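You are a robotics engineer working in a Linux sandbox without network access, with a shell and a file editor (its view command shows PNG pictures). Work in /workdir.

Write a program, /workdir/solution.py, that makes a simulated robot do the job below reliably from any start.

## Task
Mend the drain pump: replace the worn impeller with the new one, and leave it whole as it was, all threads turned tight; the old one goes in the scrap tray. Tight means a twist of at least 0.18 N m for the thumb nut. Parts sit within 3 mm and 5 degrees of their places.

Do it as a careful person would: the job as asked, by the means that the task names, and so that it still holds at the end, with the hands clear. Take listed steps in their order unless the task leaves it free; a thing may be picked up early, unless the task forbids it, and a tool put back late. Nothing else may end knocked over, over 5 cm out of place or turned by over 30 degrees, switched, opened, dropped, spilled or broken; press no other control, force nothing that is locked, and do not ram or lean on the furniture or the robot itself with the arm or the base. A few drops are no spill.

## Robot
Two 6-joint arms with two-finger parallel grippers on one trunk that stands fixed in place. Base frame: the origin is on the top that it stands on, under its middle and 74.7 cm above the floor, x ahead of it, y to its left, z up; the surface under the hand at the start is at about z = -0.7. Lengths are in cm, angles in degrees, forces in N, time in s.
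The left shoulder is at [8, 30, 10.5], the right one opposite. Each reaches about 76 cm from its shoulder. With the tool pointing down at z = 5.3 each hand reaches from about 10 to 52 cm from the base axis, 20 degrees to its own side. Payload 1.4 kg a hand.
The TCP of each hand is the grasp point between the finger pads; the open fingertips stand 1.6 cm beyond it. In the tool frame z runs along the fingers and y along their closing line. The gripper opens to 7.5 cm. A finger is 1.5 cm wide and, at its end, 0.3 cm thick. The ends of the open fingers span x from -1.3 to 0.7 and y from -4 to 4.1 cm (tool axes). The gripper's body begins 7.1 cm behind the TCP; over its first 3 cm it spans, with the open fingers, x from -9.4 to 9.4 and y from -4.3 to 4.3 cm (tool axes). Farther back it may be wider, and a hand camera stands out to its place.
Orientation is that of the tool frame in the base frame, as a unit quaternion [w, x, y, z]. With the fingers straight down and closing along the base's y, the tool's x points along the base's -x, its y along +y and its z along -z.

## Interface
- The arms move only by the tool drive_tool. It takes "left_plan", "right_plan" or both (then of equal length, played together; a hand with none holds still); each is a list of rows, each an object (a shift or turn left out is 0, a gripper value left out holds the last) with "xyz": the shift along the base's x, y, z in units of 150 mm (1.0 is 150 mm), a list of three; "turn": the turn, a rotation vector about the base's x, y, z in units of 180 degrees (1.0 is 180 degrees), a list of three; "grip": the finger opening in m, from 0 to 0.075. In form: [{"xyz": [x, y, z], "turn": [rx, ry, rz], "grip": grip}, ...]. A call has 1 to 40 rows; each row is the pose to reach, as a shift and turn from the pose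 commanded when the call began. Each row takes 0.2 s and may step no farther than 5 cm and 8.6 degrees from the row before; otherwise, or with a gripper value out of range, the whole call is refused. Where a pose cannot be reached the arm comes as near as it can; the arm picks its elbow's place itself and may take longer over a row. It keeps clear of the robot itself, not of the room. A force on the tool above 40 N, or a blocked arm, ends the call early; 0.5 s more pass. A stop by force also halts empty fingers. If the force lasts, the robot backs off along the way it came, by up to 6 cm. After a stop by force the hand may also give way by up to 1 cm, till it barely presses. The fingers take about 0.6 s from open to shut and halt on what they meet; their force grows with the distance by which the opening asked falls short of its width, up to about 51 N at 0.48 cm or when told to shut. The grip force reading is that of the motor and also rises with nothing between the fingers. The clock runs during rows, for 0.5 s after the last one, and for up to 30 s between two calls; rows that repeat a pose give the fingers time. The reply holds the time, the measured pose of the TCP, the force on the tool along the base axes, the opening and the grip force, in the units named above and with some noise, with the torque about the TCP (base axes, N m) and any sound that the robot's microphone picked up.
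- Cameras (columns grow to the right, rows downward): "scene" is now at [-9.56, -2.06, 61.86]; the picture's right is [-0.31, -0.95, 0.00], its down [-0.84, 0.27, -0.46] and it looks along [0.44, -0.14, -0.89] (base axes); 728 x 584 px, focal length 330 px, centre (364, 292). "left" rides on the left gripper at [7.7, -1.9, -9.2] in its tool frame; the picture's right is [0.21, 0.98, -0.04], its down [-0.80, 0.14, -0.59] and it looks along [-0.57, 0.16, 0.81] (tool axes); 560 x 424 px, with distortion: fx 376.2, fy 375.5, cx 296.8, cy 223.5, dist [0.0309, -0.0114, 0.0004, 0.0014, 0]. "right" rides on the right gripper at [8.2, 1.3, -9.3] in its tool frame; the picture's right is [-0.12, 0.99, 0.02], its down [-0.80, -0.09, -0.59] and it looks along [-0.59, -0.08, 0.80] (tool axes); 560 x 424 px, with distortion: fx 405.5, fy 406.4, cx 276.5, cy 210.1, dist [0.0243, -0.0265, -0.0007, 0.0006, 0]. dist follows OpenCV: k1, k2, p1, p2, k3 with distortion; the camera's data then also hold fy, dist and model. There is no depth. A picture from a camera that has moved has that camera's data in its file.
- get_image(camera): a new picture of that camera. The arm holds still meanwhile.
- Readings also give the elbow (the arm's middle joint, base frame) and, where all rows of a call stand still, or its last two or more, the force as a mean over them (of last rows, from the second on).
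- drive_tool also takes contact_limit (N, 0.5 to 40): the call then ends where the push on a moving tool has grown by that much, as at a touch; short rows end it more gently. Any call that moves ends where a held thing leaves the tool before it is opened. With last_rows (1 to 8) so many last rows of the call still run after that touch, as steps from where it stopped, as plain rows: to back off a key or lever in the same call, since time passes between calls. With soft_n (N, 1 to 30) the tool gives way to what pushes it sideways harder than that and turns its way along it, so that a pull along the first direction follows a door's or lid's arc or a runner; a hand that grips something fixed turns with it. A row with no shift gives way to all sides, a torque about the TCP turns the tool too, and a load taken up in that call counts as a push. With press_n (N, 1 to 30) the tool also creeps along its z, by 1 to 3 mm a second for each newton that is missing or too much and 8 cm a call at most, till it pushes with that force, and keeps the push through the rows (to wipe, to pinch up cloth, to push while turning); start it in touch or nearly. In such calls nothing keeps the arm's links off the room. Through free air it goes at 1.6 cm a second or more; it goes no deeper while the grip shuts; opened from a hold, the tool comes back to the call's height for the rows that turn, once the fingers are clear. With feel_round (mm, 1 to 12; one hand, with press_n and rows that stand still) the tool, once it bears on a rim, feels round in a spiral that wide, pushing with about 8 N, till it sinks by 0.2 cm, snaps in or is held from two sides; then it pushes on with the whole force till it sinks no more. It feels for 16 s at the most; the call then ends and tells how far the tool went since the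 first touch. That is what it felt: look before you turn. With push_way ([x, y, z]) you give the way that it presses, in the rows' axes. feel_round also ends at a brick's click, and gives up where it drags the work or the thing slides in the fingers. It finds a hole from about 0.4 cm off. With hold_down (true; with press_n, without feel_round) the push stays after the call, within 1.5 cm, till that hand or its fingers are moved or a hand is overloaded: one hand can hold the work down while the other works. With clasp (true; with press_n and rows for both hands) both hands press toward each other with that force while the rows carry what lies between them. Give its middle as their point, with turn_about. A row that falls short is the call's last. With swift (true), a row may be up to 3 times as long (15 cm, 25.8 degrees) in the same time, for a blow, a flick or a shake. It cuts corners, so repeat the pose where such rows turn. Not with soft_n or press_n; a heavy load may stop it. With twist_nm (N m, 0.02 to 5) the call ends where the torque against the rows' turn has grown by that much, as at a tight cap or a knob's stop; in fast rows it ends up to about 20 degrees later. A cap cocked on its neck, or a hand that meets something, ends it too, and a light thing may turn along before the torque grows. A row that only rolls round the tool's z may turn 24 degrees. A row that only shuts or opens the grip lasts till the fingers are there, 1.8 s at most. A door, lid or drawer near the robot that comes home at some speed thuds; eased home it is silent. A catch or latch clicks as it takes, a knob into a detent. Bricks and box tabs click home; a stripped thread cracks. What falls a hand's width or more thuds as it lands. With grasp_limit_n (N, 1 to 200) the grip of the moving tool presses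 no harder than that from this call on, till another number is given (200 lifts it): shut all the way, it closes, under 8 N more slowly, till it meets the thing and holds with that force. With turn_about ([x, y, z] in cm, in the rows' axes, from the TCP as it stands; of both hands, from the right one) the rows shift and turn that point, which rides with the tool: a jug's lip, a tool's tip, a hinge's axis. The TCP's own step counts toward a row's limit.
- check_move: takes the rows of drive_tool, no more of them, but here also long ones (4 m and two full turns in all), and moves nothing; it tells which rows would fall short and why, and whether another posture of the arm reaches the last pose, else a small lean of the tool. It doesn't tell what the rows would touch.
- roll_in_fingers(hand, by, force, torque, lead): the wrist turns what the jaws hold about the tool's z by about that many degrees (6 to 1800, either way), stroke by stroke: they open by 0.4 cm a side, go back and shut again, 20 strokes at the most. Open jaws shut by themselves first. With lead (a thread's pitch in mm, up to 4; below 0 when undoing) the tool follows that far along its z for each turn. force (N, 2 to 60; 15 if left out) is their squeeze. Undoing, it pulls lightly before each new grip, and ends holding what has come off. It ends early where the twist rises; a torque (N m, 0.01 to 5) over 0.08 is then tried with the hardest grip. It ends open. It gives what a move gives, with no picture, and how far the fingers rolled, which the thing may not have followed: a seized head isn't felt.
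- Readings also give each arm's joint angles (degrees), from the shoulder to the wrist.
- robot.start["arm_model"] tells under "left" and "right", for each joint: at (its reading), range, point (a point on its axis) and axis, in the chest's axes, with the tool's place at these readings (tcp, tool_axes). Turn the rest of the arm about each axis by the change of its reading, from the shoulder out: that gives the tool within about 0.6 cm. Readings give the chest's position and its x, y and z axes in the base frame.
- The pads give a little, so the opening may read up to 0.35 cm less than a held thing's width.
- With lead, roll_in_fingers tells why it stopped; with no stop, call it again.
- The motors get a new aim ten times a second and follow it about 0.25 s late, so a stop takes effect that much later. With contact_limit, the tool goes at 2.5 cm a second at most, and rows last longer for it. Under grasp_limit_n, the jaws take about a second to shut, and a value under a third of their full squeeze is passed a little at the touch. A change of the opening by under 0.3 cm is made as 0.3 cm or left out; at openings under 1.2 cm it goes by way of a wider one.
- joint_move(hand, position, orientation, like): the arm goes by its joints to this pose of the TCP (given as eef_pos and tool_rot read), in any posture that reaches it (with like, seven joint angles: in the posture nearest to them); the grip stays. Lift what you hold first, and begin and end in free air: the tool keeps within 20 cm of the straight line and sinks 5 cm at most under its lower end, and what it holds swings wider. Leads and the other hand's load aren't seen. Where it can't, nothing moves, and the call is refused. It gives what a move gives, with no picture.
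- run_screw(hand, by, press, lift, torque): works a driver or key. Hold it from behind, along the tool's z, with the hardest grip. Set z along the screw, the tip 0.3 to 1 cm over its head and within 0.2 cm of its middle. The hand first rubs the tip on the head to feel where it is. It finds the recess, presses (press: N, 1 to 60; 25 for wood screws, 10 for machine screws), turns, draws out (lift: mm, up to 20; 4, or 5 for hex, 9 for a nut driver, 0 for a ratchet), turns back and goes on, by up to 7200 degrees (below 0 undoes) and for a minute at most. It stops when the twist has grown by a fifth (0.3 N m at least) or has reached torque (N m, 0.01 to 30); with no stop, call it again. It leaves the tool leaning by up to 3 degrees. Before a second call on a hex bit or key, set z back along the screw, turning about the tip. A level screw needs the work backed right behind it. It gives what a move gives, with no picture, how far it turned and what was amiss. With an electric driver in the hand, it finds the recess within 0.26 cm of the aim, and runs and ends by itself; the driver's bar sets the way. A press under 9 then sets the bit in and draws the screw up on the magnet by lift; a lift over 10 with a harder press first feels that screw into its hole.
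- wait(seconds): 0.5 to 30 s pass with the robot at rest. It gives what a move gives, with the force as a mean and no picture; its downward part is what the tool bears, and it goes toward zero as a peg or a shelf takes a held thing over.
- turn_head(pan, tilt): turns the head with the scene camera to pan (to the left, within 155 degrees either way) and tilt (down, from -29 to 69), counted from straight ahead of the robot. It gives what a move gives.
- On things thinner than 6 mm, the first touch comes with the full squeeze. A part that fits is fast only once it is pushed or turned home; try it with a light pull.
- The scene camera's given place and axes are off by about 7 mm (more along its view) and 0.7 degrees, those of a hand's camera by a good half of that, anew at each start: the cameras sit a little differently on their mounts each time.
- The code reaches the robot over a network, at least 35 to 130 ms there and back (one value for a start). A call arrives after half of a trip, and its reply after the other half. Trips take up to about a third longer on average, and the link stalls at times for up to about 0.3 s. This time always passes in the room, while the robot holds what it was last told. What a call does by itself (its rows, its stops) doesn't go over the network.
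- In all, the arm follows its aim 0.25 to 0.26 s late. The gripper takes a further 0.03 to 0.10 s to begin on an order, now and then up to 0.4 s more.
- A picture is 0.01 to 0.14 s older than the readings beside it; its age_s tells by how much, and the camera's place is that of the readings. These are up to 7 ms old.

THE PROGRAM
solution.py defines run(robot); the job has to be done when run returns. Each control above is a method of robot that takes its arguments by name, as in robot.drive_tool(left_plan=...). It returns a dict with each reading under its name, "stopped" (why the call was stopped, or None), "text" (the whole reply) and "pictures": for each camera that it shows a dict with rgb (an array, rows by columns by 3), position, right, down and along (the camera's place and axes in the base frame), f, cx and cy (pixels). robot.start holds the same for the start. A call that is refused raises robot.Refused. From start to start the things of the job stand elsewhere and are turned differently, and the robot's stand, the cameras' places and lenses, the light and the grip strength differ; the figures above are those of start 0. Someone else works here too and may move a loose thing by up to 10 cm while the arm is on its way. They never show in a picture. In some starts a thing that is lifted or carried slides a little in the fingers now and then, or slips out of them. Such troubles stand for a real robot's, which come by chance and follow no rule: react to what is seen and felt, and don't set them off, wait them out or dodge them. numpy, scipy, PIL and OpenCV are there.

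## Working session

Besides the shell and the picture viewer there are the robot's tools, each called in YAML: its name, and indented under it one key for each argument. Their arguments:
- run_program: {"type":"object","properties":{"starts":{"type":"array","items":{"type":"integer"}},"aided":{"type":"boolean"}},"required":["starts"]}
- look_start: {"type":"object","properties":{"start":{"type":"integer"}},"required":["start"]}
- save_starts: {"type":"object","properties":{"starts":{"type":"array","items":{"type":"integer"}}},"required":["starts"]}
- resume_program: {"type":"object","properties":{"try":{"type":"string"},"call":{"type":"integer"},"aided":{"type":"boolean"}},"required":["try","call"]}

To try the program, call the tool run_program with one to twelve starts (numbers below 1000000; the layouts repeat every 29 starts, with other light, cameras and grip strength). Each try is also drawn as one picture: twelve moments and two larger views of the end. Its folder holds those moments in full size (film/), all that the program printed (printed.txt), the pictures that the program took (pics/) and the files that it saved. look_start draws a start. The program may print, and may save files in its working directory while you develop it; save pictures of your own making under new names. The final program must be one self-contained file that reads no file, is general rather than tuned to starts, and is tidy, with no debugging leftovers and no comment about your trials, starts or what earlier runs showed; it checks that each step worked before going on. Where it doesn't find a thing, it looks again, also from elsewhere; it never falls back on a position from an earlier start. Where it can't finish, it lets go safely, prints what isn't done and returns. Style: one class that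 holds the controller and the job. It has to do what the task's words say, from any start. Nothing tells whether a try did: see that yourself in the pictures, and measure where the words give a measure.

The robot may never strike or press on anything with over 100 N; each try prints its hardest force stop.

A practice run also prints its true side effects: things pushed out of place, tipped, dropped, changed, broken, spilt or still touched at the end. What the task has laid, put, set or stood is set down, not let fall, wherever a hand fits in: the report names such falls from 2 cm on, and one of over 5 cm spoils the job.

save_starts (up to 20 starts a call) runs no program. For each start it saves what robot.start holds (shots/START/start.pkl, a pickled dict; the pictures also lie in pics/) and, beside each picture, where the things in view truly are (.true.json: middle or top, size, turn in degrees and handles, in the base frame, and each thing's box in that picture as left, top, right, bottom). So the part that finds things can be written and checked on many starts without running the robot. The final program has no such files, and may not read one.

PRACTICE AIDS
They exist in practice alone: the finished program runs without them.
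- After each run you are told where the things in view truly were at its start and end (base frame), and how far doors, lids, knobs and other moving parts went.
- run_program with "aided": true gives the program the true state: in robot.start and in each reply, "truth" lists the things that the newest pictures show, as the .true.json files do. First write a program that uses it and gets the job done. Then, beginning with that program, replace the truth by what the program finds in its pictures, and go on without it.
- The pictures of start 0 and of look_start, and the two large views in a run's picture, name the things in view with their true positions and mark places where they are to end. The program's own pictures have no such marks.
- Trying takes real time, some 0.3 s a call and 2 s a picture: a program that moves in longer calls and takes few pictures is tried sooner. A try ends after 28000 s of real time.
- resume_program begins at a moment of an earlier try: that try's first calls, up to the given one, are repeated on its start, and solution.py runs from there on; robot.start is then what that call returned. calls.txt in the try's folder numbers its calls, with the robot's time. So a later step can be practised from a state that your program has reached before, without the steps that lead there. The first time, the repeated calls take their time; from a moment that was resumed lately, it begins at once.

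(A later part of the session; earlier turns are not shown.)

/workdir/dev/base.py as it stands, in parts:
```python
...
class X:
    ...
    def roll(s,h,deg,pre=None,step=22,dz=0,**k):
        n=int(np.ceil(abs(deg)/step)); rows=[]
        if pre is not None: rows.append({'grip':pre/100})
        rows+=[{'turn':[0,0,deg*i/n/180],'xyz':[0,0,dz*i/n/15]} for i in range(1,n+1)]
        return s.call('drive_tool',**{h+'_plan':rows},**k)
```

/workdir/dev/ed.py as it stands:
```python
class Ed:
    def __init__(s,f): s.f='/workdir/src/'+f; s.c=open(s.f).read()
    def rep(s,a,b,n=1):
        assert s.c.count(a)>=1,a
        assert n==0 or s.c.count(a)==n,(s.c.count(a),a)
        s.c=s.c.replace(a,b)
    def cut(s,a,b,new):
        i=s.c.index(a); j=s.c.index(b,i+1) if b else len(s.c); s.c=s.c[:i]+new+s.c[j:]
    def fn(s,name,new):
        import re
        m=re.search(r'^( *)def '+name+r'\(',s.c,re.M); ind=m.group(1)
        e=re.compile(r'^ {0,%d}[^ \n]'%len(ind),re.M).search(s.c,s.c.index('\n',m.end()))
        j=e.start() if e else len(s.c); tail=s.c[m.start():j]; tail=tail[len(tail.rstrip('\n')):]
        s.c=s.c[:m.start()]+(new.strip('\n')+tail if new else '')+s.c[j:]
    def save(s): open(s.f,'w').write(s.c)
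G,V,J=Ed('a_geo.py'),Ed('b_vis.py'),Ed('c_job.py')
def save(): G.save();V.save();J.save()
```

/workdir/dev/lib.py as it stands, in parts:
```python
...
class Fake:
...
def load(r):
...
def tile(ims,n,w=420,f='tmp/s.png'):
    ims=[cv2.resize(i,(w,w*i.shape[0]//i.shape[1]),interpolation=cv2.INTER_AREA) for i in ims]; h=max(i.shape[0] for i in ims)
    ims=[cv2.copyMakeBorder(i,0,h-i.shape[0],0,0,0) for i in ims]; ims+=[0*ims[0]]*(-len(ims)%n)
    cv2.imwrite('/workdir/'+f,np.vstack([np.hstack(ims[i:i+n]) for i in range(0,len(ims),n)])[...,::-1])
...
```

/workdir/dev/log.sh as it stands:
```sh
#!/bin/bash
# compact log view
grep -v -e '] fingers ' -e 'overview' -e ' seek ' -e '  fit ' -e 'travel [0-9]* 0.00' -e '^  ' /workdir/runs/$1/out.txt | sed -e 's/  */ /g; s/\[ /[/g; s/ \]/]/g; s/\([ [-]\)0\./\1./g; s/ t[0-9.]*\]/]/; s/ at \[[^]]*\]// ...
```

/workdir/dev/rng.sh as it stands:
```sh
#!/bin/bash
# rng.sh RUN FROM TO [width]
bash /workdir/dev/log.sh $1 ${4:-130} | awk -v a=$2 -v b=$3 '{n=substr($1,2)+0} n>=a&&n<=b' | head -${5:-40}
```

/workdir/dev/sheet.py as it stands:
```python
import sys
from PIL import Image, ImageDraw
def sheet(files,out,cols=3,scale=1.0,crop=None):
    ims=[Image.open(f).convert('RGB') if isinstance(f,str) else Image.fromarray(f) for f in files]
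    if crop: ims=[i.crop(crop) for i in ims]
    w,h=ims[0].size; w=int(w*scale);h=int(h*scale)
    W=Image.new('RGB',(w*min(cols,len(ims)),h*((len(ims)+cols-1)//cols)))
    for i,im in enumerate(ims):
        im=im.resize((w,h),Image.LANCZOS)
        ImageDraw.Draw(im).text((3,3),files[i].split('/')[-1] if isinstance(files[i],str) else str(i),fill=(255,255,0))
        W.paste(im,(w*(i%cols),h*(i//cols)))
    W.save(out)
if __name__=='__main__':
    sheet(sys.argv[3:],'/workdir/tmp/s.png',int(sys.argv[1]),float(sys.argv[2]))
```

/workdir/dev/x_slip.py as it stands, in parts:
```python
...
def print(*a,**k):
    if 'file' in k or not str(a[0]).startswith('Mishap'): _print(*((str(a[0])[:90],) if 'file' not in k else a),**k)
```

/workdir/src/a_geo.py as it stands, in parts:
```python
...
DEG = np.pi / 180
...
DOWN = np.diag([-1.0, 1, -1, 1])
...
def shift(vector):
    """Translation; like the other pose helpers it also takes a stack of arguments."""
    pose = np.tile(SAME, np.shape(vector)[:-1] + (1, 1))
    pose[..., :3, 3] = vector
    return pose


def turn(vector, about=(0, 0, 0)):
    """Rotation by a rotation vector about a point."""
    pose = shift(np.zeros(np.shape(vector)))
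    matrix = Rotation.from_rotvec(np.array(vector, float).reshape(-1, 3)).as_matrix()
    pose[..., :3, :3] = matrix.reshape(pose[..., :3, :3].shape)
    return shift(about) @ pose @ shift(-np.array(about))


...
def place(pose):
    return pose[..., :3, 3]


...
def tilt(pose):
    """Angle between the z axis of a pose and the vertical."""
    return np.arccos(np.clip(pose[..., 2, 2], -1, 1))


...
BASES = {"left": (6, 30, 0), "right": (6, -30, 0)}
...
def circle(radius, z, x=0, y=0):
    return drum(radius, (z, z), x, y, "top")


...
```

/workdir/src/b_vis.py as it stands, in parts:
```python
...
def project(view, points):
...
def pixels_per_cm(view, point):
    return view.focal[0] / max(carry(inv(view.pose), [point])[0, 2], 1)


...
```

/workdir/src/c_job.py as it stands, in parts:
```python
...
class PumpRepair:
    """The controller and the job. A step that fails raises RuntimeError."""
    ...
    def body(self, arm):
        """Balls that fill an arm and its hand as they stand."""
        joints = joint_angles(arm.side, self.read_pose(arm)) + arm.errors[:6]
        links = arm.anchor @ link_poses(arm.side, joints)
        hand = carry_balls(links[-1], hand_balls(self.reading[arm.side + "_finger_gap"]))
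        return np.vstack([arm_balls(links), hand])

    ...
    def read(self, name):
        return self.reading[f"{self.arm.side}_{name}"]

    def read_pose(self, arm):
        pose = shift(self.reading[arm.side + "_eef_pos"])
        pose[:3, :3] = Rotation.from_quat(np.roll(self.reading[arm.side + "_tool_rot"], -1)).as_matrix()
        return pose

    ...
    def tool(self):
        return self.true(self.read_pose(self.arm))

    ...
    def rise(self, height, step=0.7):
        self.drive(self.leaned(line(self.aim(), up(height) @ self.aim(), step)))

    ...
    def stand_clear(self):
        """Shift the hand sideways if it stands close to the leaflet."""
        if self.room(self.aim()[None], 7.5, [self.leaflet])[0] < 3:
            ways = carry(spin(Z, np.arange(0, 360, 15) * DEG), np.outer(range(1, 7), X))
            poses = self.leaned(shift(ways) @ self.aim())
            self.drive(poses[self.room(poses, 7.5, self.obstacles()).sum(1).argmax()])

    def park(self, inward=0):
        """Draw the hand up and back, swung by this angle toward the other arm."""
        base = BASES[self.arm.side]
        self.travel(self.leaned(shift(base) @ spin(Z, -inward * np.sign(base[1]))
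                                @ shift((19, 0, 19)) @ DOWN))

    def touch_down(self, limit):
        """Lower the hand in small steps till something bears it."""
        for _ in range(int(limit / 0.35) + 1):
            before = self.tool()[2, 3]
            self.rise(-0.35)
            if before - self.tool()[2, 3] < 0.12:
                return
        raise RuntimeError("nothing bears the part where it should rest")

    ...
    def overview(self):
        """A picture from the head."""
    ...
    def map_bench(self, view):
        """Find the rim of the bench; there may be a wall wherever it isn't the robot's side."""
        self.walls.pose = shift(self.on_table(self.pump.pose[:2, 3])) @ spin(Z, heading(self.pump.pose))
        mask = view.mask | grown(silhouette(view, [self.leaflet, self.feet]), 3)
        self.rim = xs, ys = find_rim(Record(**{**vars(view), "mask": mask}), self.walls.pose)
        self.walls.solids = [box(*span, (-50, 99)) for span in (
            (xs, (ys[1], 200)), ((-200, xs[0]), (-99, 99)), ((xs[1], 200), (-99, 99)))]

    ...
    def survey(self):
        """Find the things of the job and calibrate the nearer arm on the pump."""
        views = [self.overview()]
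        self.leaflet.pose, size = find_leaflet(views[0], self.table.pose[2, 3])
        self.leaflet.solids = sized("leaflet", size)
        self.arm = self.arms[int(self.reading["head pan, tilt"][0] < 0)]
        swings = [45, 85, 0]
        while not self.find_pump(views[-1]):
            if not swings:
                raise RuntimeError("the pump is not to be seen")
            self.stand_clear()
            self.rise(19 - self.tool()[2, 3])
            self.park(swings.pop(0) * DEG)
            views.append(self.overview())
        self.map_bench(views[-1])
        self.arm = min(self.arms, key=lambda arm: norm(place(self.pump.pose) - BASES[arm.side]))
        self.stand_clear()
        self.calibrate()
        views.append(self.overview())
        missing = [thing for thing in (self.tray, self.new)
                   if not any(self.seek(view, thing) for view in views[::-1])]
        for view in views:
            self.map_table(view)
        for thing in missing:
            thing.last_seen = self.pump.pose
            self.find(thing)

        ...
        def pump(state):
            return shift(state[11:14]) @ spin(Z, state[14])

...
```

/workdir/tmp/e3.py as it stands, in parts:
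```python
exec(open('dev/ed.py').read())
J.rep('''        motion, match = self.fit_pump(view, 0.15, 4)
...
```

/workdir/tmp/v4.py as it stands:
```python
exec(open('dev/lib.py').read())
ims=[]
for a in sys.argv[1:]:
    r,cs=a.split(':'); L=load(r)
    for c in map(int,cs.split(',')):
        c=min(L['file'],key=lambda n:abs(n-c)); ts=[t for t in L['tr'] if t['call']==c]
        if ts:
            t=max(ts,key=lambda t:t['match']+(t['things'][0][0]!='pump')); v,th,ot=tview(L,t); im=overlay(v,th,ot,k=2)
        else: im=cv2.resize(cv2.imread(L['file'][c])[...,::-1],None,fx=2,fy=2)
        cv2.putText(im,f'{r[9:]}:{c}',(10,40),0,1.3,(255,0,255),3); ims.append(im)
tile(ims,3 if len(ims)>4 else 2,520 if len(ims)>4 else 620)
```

```bash
cd /workdir && bash dev/rng.sh 029_start142 203 232 200 60 | grep -v "fit \|hold\|seek" | cut -c1-210; cat > tmp/t.py <<'E'
exec(open('dev/lib.py').read())
L=load('029_start142')
for n in (205,207,208):
    r=L['read'][n]; print(n,r['left_eef_pos'],r['left_joint angles'],r['left_ft_force'],'|',r['right_eef_pos'],r['right_ft_force'])
print(L['start']['right_eef_pos'],L['start']['right_joint angles']); k=L['rec'][206][1]['left_plan']; print(len(k),[np.round(np.array(x['xyz'])*15).tolist() for x in k[::3]])
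E
python tmp/t.py; bash dev/rng.sh 029_start137 149 200 150 60 | grep -v "fit \|hold\|seek\|inspect\|travel" | cut -c1-150;  python tmp/v4.py 029_start137:172,196 029_start139:208,211
```

```text
[207] !! drive_tool ['the forearm leant on something, up to 13 N', 'stopped in row 14 (right hand): the arm was blocked; the commanded pose is now the measured one']
[207] MISHAP stopped in row 14 (right hand): the arm was blocked; the commanded pose is now the measured one ['scrap', 'travel', '_d', 'drive'] [22.67 -14.41 15.83]
[209] spot worn impeller 1500 [27. 8.] 1.84 30.42 .00 1.79
[215] down worn impeller [27.22 8. -.63] -.62
[218] follow worn impeller .84 [-.11 -.08 .04] err [.1 -.18 -.03] yaw -96.7/-101.0 tilt .1/0
[221] follow worn impeller .82 [-.1 -.01 -.] err [. -.19 -.04] yaw -97.5/-101.0 tilt .2/0
[225] follow worn impeller .72 [.06 .01 .] err [.06 -.18 -.04] yaw -16.4/-101.0 tilt .2/0
[230] follow scrap tray .66 [-.32 -.7 -.18] err [.11 -.81 -.3] yaw 85.1/-95.0 tilt .1/0
205 [15.61, 10.53, 12.43] [60.5, -0.6, 0.0, 105.9, 77.3, 90.4, 17.8] [-0.8, 0.3, -1.5] | [39.79, -29.58, 12.42] [-1.0, 0.0, 0.4]
207 [23.38, -13.42, 15.92] [68.0, 45.9, 0.0, 31.3, 84.8, 90.4, 3.5] [-0.8, 2.0, 0.0] | [39.84, -29.67, 12.43] [1.1, 0.6, 0.9]
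208 [23.46, -13.47, 15.84] [68.0, 45.8, 0.0, 31.7, 84.4, 90.4, 3.5] [0.8, -0.1, 0.9] | [39.81, -29.66, 12.42] [0.2, -1.1, -0.4]
[39.79, -29.6, 12.42] [0.5, 25.5, 0.0, 73.6, 81.6, 89.7, 0.7]
14 [[0.0, -0.0, 2.0], [2.0, -5.0, 6.0], [6.0, -14.0, 7.0], [8.0, -23.0, 5.0], [8.0, -24.0, -3.0]]
[149] fallen thumb nut 4 96.04 .67 .12 err [-.05 .23 .26] yaw -27.4/-34.0 tilt 92.3/90
[149] found thumb nut fallen err [-.05 .23 .26] yaw -27.4/-34.0 tilt 92.3/90
[149] odd thumb nut 2.45 [1.33 .2 1.13] 90.42 28.37 11
[150] !! drive_tool ["stopped in row 30 (right hand): the arm was blocked (arm near the robot's body); the commanded pose is now the measured one"]
[150] MISHAP stopped in row 30 (right hand): the arm was blocked (arm near the robot's body); the commanded pose is now the measured one ['take', 'rea
[163] fallen thumb nut 4 156.12 .71 .20 err [.08 -.03 .6] yaw 104.5/-34.0 tilt 87.4/90
[163] found thumb nut fallen err [.08 -.03 .6] yaw 104.5/-34.0 tilt 87.4/90
[163] odd thumb nut 2.45 [-.91 -.22 .96] 97.13 19.08 21
[165] follow thumb nut .74 [-.16 .03 -.05] err [-.07 -. .55] yaw 103.2/-34.0 tilt 87.3/90
[166] !! drive_tool ["right hand out of reach, approached as far as the arm can: row 1 (row 1: the arm would meet the robot's body; short by .8 cm and
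[167] !! drive_tool ["right hand out of reach, approached as far as the arm can: row 1 (row 1: the arm would meet the robot's body; short by .8 cm and
[168] !! drive_tool ["right hand out of reach, approached as far as the arm can: row 1 (row 1: the arm would meet the robot's body; short by .7 cm and
[169] !! drive_tool ["right hand out of reach, approached as far as the arm can: row 1 (row 1: the arm would meet the robot's body; short by .6 cm and
[170] !! drive_tool ["right hand out of reach, approached as far as the arm can: row 1 (row 1: the arm would meet the robot's body; short by .6 cm and
[171] !! drive_tool ["right hand out of reach, approached as far as the arm can: row 1 (row 1: the arm would meet the robot's body; short by .6 cm and
[172] follow thumb nut .74 [-.02 .01 .] err [-.09 .01 .55] yaw 102.6/-34.0 tilt 87.2/90
[174] MISHAP the fingers didn't close on the thumb nut ['take', 'close_on'] [7.72 16.63 5.75]
[187] fallen thumb nut 4 152.77 .67 .31 err [.04 .09 .4] yaw 149.2/-34.0 tilt 89.1/90
[187] found thumb nut fallen err [.04 .09 .4] yaw 149.2/-34.0 tilt 89.1/90
[187] odd thumb nut 2.45 [-.35 1.1 .93] 101.54 20.94 11
[188] !! drive_tool ["right hand out of reach, approached as far as the arm can: row 13 (row 13: the arm would meet the robot's body; short by .5 cm a
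[189] follow thumb nut .78 [-.06 .01 .04] err [-.02 .1 .44] yaw 149.5/-34.0 tilt 89.0/90
[190] !! drive_tool ["right hand out of reach, approached as far as the arm can: row 1 (row 1: the arm would meet the robot's body; short by .4 cm and
[191] !! drive_tool ["right hand out of reach, approached as far as the arm can: row 1 (row 1: the arm would meet the robot's body; short by 1.0 cm an
[192] !! drive_tool ["right hand out of reach, approached as far as the arm can: row 1 (row 1: the arm would meet the robot's body; short by .7 cm and
[193] !! drive_tool ["right hand out of reach, approached as far as the arm can: row 1 (row 1: the arm would meet the robot's body; short by .6 cm and
[194] !! drive_tool ["right hand out of reach, approached as far as the arm can: row 1 (row 1: the arm would meet the robot's body; short by .6 cm and
[195] !! drive_tool ["right hand out of reach, approached as far as the arm can: row 1 (row 1: the arm would meet the robot's body; short by .6 cm and
[196] follow thumb nut .76 [.02 -.02 .02] err [. .08 .46] yaw 149.8/-34.0 tilt 89.1/90
[198] MISHAP the fingers didn't close on the thumb nut ['take', 'close_on'] [8.28 16.37 5.01]
```

View /workdir/tmp/s.png

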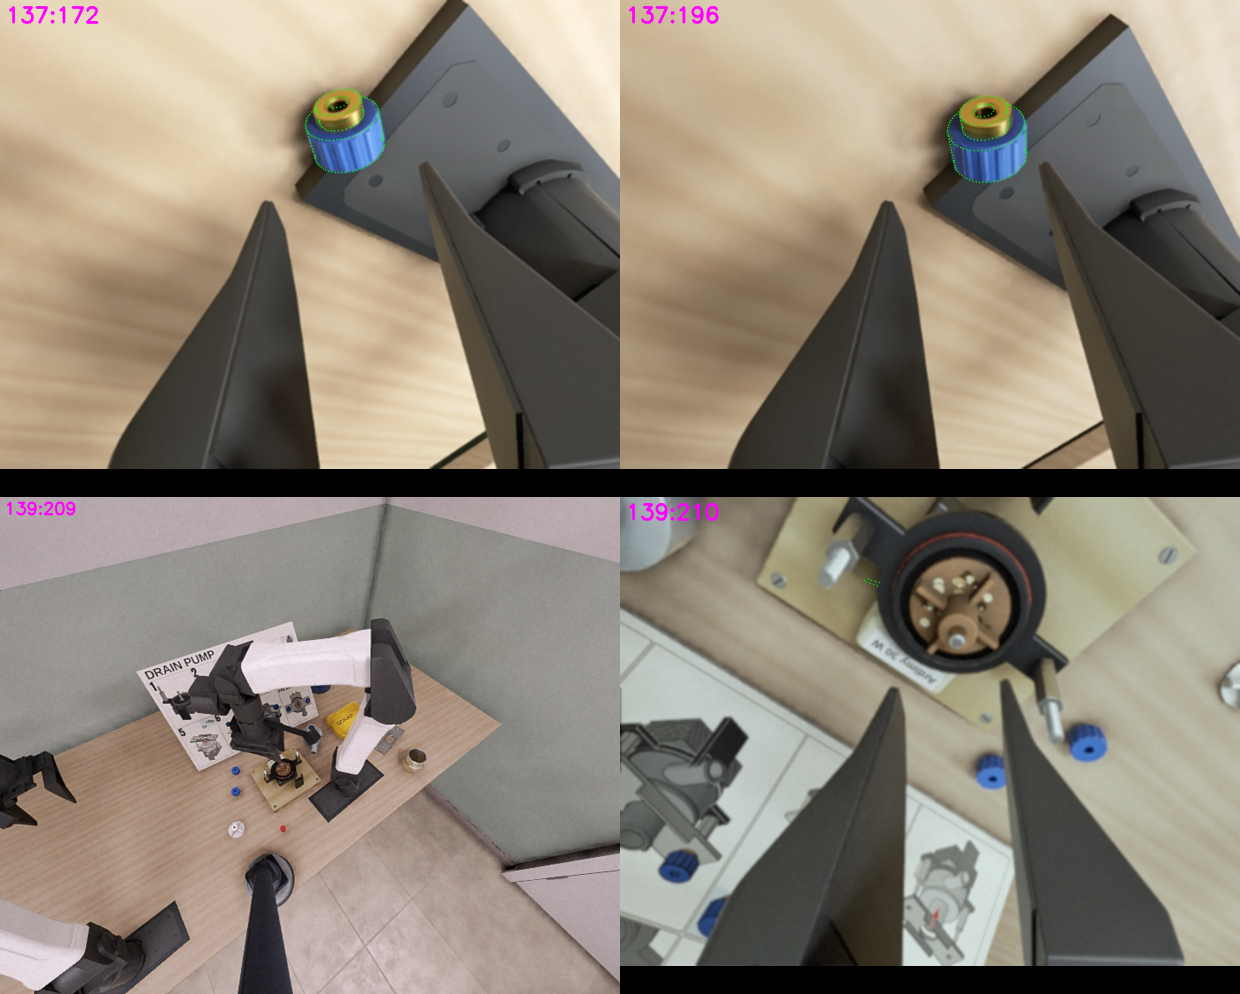

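```bash
cd /workdir && grep -n -A22 "def hand_balls" src/a_geo.py; grep -n -A10 "def arm_balls" src/a_geo.py; cat > tmp/t.py <<'E'
exec(open('dev/lib.py').read())
L=load('029_start142'); j=PumpRepair(Fake(L['start']))
for a,b in zip(j.arms,L['arms']): a.errors,a.anchor,a.mount=b.errors,b.anchor,b.mount
j.reading=L['read'][205]; j.arm=j.arms[0]; p0=j.read_pose(j.arm); idle=j.body(j.arms[1])
print(idle[:24].round(1).tolist())
for row in L['rec'][206][1]['left_plan'][7:]:
    P=shift(np.array(row['xyz'])*15)@turn(np.array(row['turn'])*np.pi,place(p0))@p0
    r=dict(j.reading); r['left_eef_pos']=place(P); r['left_tool_rot']=np.roll(Rotation.from_matrix(P[:3,:3]).as_quat(),1); j.reading=r
    b=j.body(j.arm); D=norm(b[:,None,:3]-idle[:,:3],axis=2)-b[:,None,3]-idle[:,3]; i,k=np.unravel_index(D.argmin(),D.shape)
    print(place(P),round(tilt(P@DOWN)/DEG),round(D.min(),1),i,b[i],k,idle[k])
print([n for n in L['file'] if 195<n<235 and 'scene' in L['file'][n]])
for n in range(226,236): print(n,L['rec'][n-1][0],L['read'][n]['left_eef_pos'],L['read'][n]['left_joint angles'])
E
python tmp/t.py; grep -l "leant" runs/*/out.txt
```

```text
144:def hand_balls(gap):
145-    """Balls (x, y, z, radius) in the tool frame that fill fingers, wrist and camera."""
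146-    balls = [(8.8, 1.2, -10.3, 2.6), (8.8, -1.2, -10.3, 2.6), (4, 0, -12, 2),
147-             (-4.4, 0, -12, 4.2), (-4.4, 0, -16.6, 4.5)]
148-    balls += [(x, y, -8.4, 2) for x in (-7.8, -4.4, -1) for y in (-2.6, 2.6)]
149-    for height, sign in product((0.15, 0.8, 1.6, 2.7, 4, 5.5, 7), (1, -1)):
150-        radius = np.interp(height, (0, 2.7, 6.5), (0.15, 0.39, 1.2))
151-        far = np.interp(height, (0, 5.5, 7), (-0.65, -5.6, -9))
152-        balls += [(x, sign * (gap / 2 + radius), FINGERTIP - height, radius)
153-                  for x in np.linspace(far + radius, 0.51 - radius, 3)]
154-    return np.array(balls)
155-
156-
157-def carry_balls(pose, balls):
158-    centres = carry(pose, balls[:, :3])
159-    return np.concatenate([centres, np.broadcast_to(balls[:, 3:], centres[..., :1].shape)], -1)
160-
161-
162-def arm_balls(poses):
163-    """Balls that fill the upper arm (the first six), the forearm and the wrist."""
164-    upper = np.array([(0, 0, 0, 4.2)] + [(0, 0, z, 3) for z in (4, 7, 10, 14, 18)])
165-    fore = np.array([(0, 0, 0, 5.5), (5, 0, 5, 5), (11, 0, 6, 3.8), (17, 0, 6, 3.8), (24.5, 0, 6, 4.8)])
166-    wrist = np.array([(0, 0, 1, 4.2), (6, 0, 0, 4)])
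162:def arm_balls(poses):
163-    """Balls that fill the upper arm (the first six), the forearm and the wrist."""
164-    upper = np.array([(0, 0, 0, 4.2)] + [(0, 0, z, 3) for z in (4, 7, 10, 14, 18)])
165-    fore = np.array([(0, 0, 0, 5.5), (5, 0, 5, 5), (11, 0, 6, 3.8), (17, 0, 6, 3.8), (24.5, 0, 6, 4.8)])
166-    wrist = np.array([(0, 0, 1, 4.2), (6, 0, 0, 4)])
167-    return np.concatenate([carry_balls(poses[1] @ shift(-LINKS[1]), upper),
168-                           carry_balls(poses[2] @ shift(-LINKS[2]), fore),
169-                           carry_balls(poses[3], wrist)], -2)
170-
171-
172-# ---------------------------------------------------------------- the things' build
[[7.8, -30.0, 10.7, 4.2], [9.5, -30.0, 14.3, 3.0], [10.7, -30.0, 17.0, 3.0], [12.0, -29.9, 19.7, 3.0], [13.7, -29.9, 23.3, 3.0], [15.4, -29.9, 27.0, 3.0], [19.0, -29.9, 34.6, 5.5], [24.8, -29.8, 38.7, 5.0], [30.8, -29.8, 38.7, 3.8], [36.8, -29.8, 37.7, 3.8], [44.2, -29.7, 36.5, 4.8], [44.1, -29.7, 30.1, 4.2], [50.0, -29.6, 29.0, 4.0], [30.8, -28.4, 23.0, 2.6], [30.7, -30.8, 23.0, 2.6], [35.6, -29.6, 24.6, 2.0], [44.0, -29.7, 24.5, 4.2], [44.0, -29.7, 29.1, 4.5], [47.3, -32.3, 20.8, 2.0], [47.3, -27.1, 20.9, 2.0], [43.9, -32.2, 20.9, 2.0], [43.9, -27.0, 20.9, 2.0], [40.5, -32.2, 20.9, 2.0], [40.5, -27.0, 21.0, 2.0]]
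[22.06 -6.67 18.66] 15 8.9 12 [ 23.96 -12.01  37.53   4.  ] 7 [ 24.76 -29.85  38.69   5.  ]
[22.71 -9.58 18.12] 17 6.5 12 [ 24.1  -14.4   37.17   4.  ] 7 [ 24.76 -29.85  38.69   5.  ]
[ 23.18 -12.34  17.35] 19 4.4 12 [ 24.08 -16.62  36.56   4.  ] 7 [ 24.76 -29.85  38.69   5.  ]
[ 23.35 -13.65  16.88] 20 3.5 12 [ 24.   -17.65  36.16   4.  ] 7 [ 24.76 -29.85  38.69   5.  ]
[ 23.37 -13.88  13.38] 15 2.7 12 [ 24.65 -19.34  32.22   4.  ] 6 [ 19.01 -29.89  34.56   5.5 ]
[ 23.3  -13.86   9.89] 11 3.2 12 [ 25.17 -20.75  28.16   4.  ] 6 [ 19.01 -29.89  34.56   5.5 ]
[ 23.23 -13.76   8.15] 8 2.8 12 [ 25.38 -21.35  26.09   4.  ] 13 [ 30.76 -28.41  23.01   2.6 ]
[199, 209, 219]
226 drive_tool [27.2, 8.7, 2.73] [48.3, 20.9, 0.0, 102.8, 58.5, 90.9, -18.0]
227 drive_tool [27.15, 8.79, 6.27] [48.2, 19.2, 0.0, 97.0, 66.8, 90.9, -18.0]
228 get_image [27.15, 8.79, 6.27] [48.2, 19.2, 0.0, 97.0, 66.8, 90.9, -18.0]
229 drive_tool [23.58, -13.92, 8.23] [71.1, 54.7, 0.0, 33.5, 84.1, 90.8, -29.1]
230 get_image [23.58, -13.92, 8.23] [71.1, 54.7, 0.0, 33.5, 84.1, 90.8, -29.1]
231 drive_tool [23.13, -14.78, 6.3] [71.9, 54.6, 0.0, 38.2, 79.0, 90.8, -28.8]
232 get_image [23.13, -14.78, 6.3] [71.9, 54.6, 0.0, 38.2, 79.0, 90.8, -28.8]
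233 drive_tool [23.05, -14.55, 3.68] [71.9, 53.2, 0.0, 46.8, 72.5, 90.8, -28.8]
234 drive_tool [23.07, -14.54, 3.64] [71.9, 53.1, 0.0, 47.0, 72.3, 90.8, -28.8]
235 drive_tool [23.1, -14.53, 3.66] [71.9, 53.2, 0.0, 46.9, 72.4, 91.0, -28.8]
runs/016_start15/out.txt
runs/016_start5/out.txt
runs/029_start142/out.txt
```

```bash
cd /workdir && cat > tmp/t.py <<'E'
exec(open('dev/lib.py').read())
ims=[]
for r,n in (('029_start142',209),('029_start139',209)):
    L=load(r); j=PumpRepair(Fake(L['start']))
    for a,b in zip(j.arms,L['arms']): a.errors,a.anchor,a.mount=b.errors,b.anchor,b.mount
    j.reading=L['read'][n]; p=dict(L['rec'][n-1][2]['pictures']['scene']); p['rgb']=cv2.imread(L['file'][n])[...,::-1]
    j.robot.start={'pictures':{'scene':p}}; v=j.overview(); k=3
    im=cv2.resize((255*(v.image/255)**.6).astype(np.uint8),None,fx=k,fy=k,interpolation=cv2.INTER_CUBIC)
    for a in j.arms:
        for *c,rad in j.body(a)[:24]:
            cv2.circle(im,(project(v,[c])[0]*k).astype(int).tolist(),int(k*rad*pixels_per_cm(v,c)),(0,255,0),1)
    ims.append(im[60*k:400*k,130*k:560*k])
tile(ims,2,780)
E
python tmp/t.py
```

```text
(no output)
```

View /workdir/tmp/s.png

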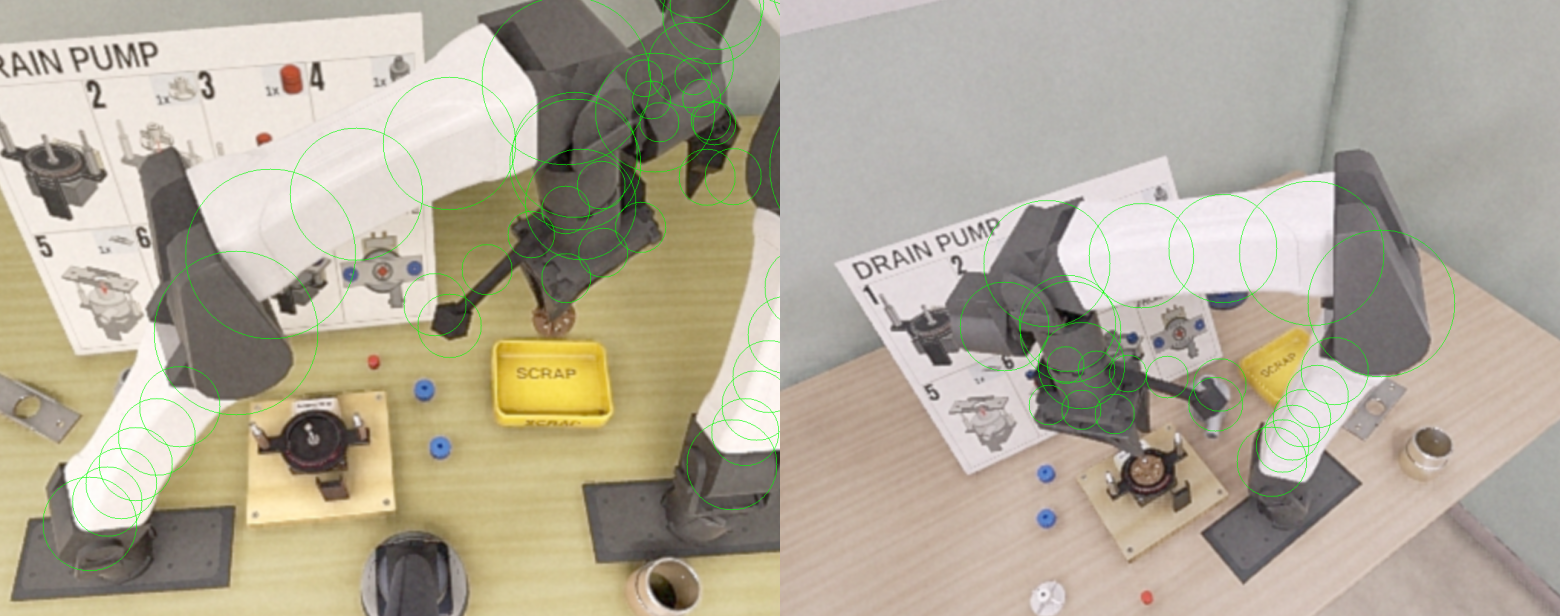

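```bash
cd /workdir && cat > tmp/e4.py <<'E'
exec(open('dev/ed.py').read())
G.rep('wrist = np.array([(0, 0, 1, 4.2), (6, 0, 0, 4)])','wrist = np.array([(0, 0, 1, 4.2), (6.5, 0, 0, 5.2)])')
G.rep('(24.5, 0, 6, 4.8)','(24.5, 0, 6, 5.5)')
J.rep('''            self.stand_clear()
            self.rise(19 - self.tool()[2, 3])
            self.park(swings.pop(0) * DEG)
            views.append(self.overview())
        self.map_bench(views[-1])
        self.arm = min(self.arms, key=lambda arm: norm(place(self.pump.pose) - BASES[arm.side]))
        self.stand_clear()
''','''            self.make_way(swings.pop(0) * DEG)
            views.append(self.overview())
        self.map_bench(views[-1])
        nearer, self.arm = sorted(self.arms, key=lambda arm: norm(place(self.pump.pose) - BASES[arm.side]))
        with suppress(RuntimeError):
            self.make_way(-25 * DEG)
        self.arm = nearer
        self.stand_clear()
''')
J.rep('''    def touch_down(self, limit):''','''    def make_way(self, inward):
        """Park an arm before it is known what stands below it."""
        self.stand_clear()
        self.rise(19 - self.tool()[2, 3])
        self.park(inward)

    def touch_down(self, limit):''')
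save()
E
python tmp/e4.py; sed -n 1,40p src/a_geo.py; grep -n -A4 "def lumps" src/a_geo.py
```

```text
"""Mend the drain pump: take it apart, scrap the worn impeller, build it up with the new one.

Lengths are in cm, angles in radians, and poses are 4 x 4 matrices in the base frame.
The head camera gives the rough lie of things. The hand camera is calibrated on the
outline of the fingers and the arm on the pump; every part is then placed by fitting
the edges of a simple model of it to the hand camera's pictures.
"""
from itertools import combinations, product
from types import SimpleNamespace as Record

import cv2
import numpy as np
from numpy.linalg import inv, norm
from scipy.optimize import least_squares
from scipy.spatial.transform import Rotation

DEG = np.pi / 180
X, Y, Z = np.eye(3)
SAME = np.eye(4)
DOWN = np.diag([-1.0, 1, -1, 1])
HALF_TURN = np.diag([-1.0, -1, 1, 1])


# ---------------------------------------------------------------- poses

def shift(vector):
    """Translation; like the other pose helpers it also takes a stack of arguments."""
    pose = np.tile(SAME, np.shape(vector)[:-1] + (1, 1))
    pose[..., :3, 3] = vector
    return pose


def turn(vector, about=(0, 0, 0)):
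    """Rotation by a rotation vector about a point."""
    pose = shift(np.zeros(np.shape(vector)))
    matrix = Rotation.from_rotvec(np.array(vector, float).reshape(-1, 3)).as_matrix()
    pose[..., :3, :3] = matrix.reshape(pose[..., :3, :3].shape)
    return shift(about) @ pose @ shift(-np.array(about))


239:def lumps(balls):
240-    """A thing made of a drum round each ball."""
241-    return Record(solids=[drum(radius, (z - radius, z + radius), x, y) for x, y, z, radius in balls],
242-                  pose=SAME, margin=0)
243-
```

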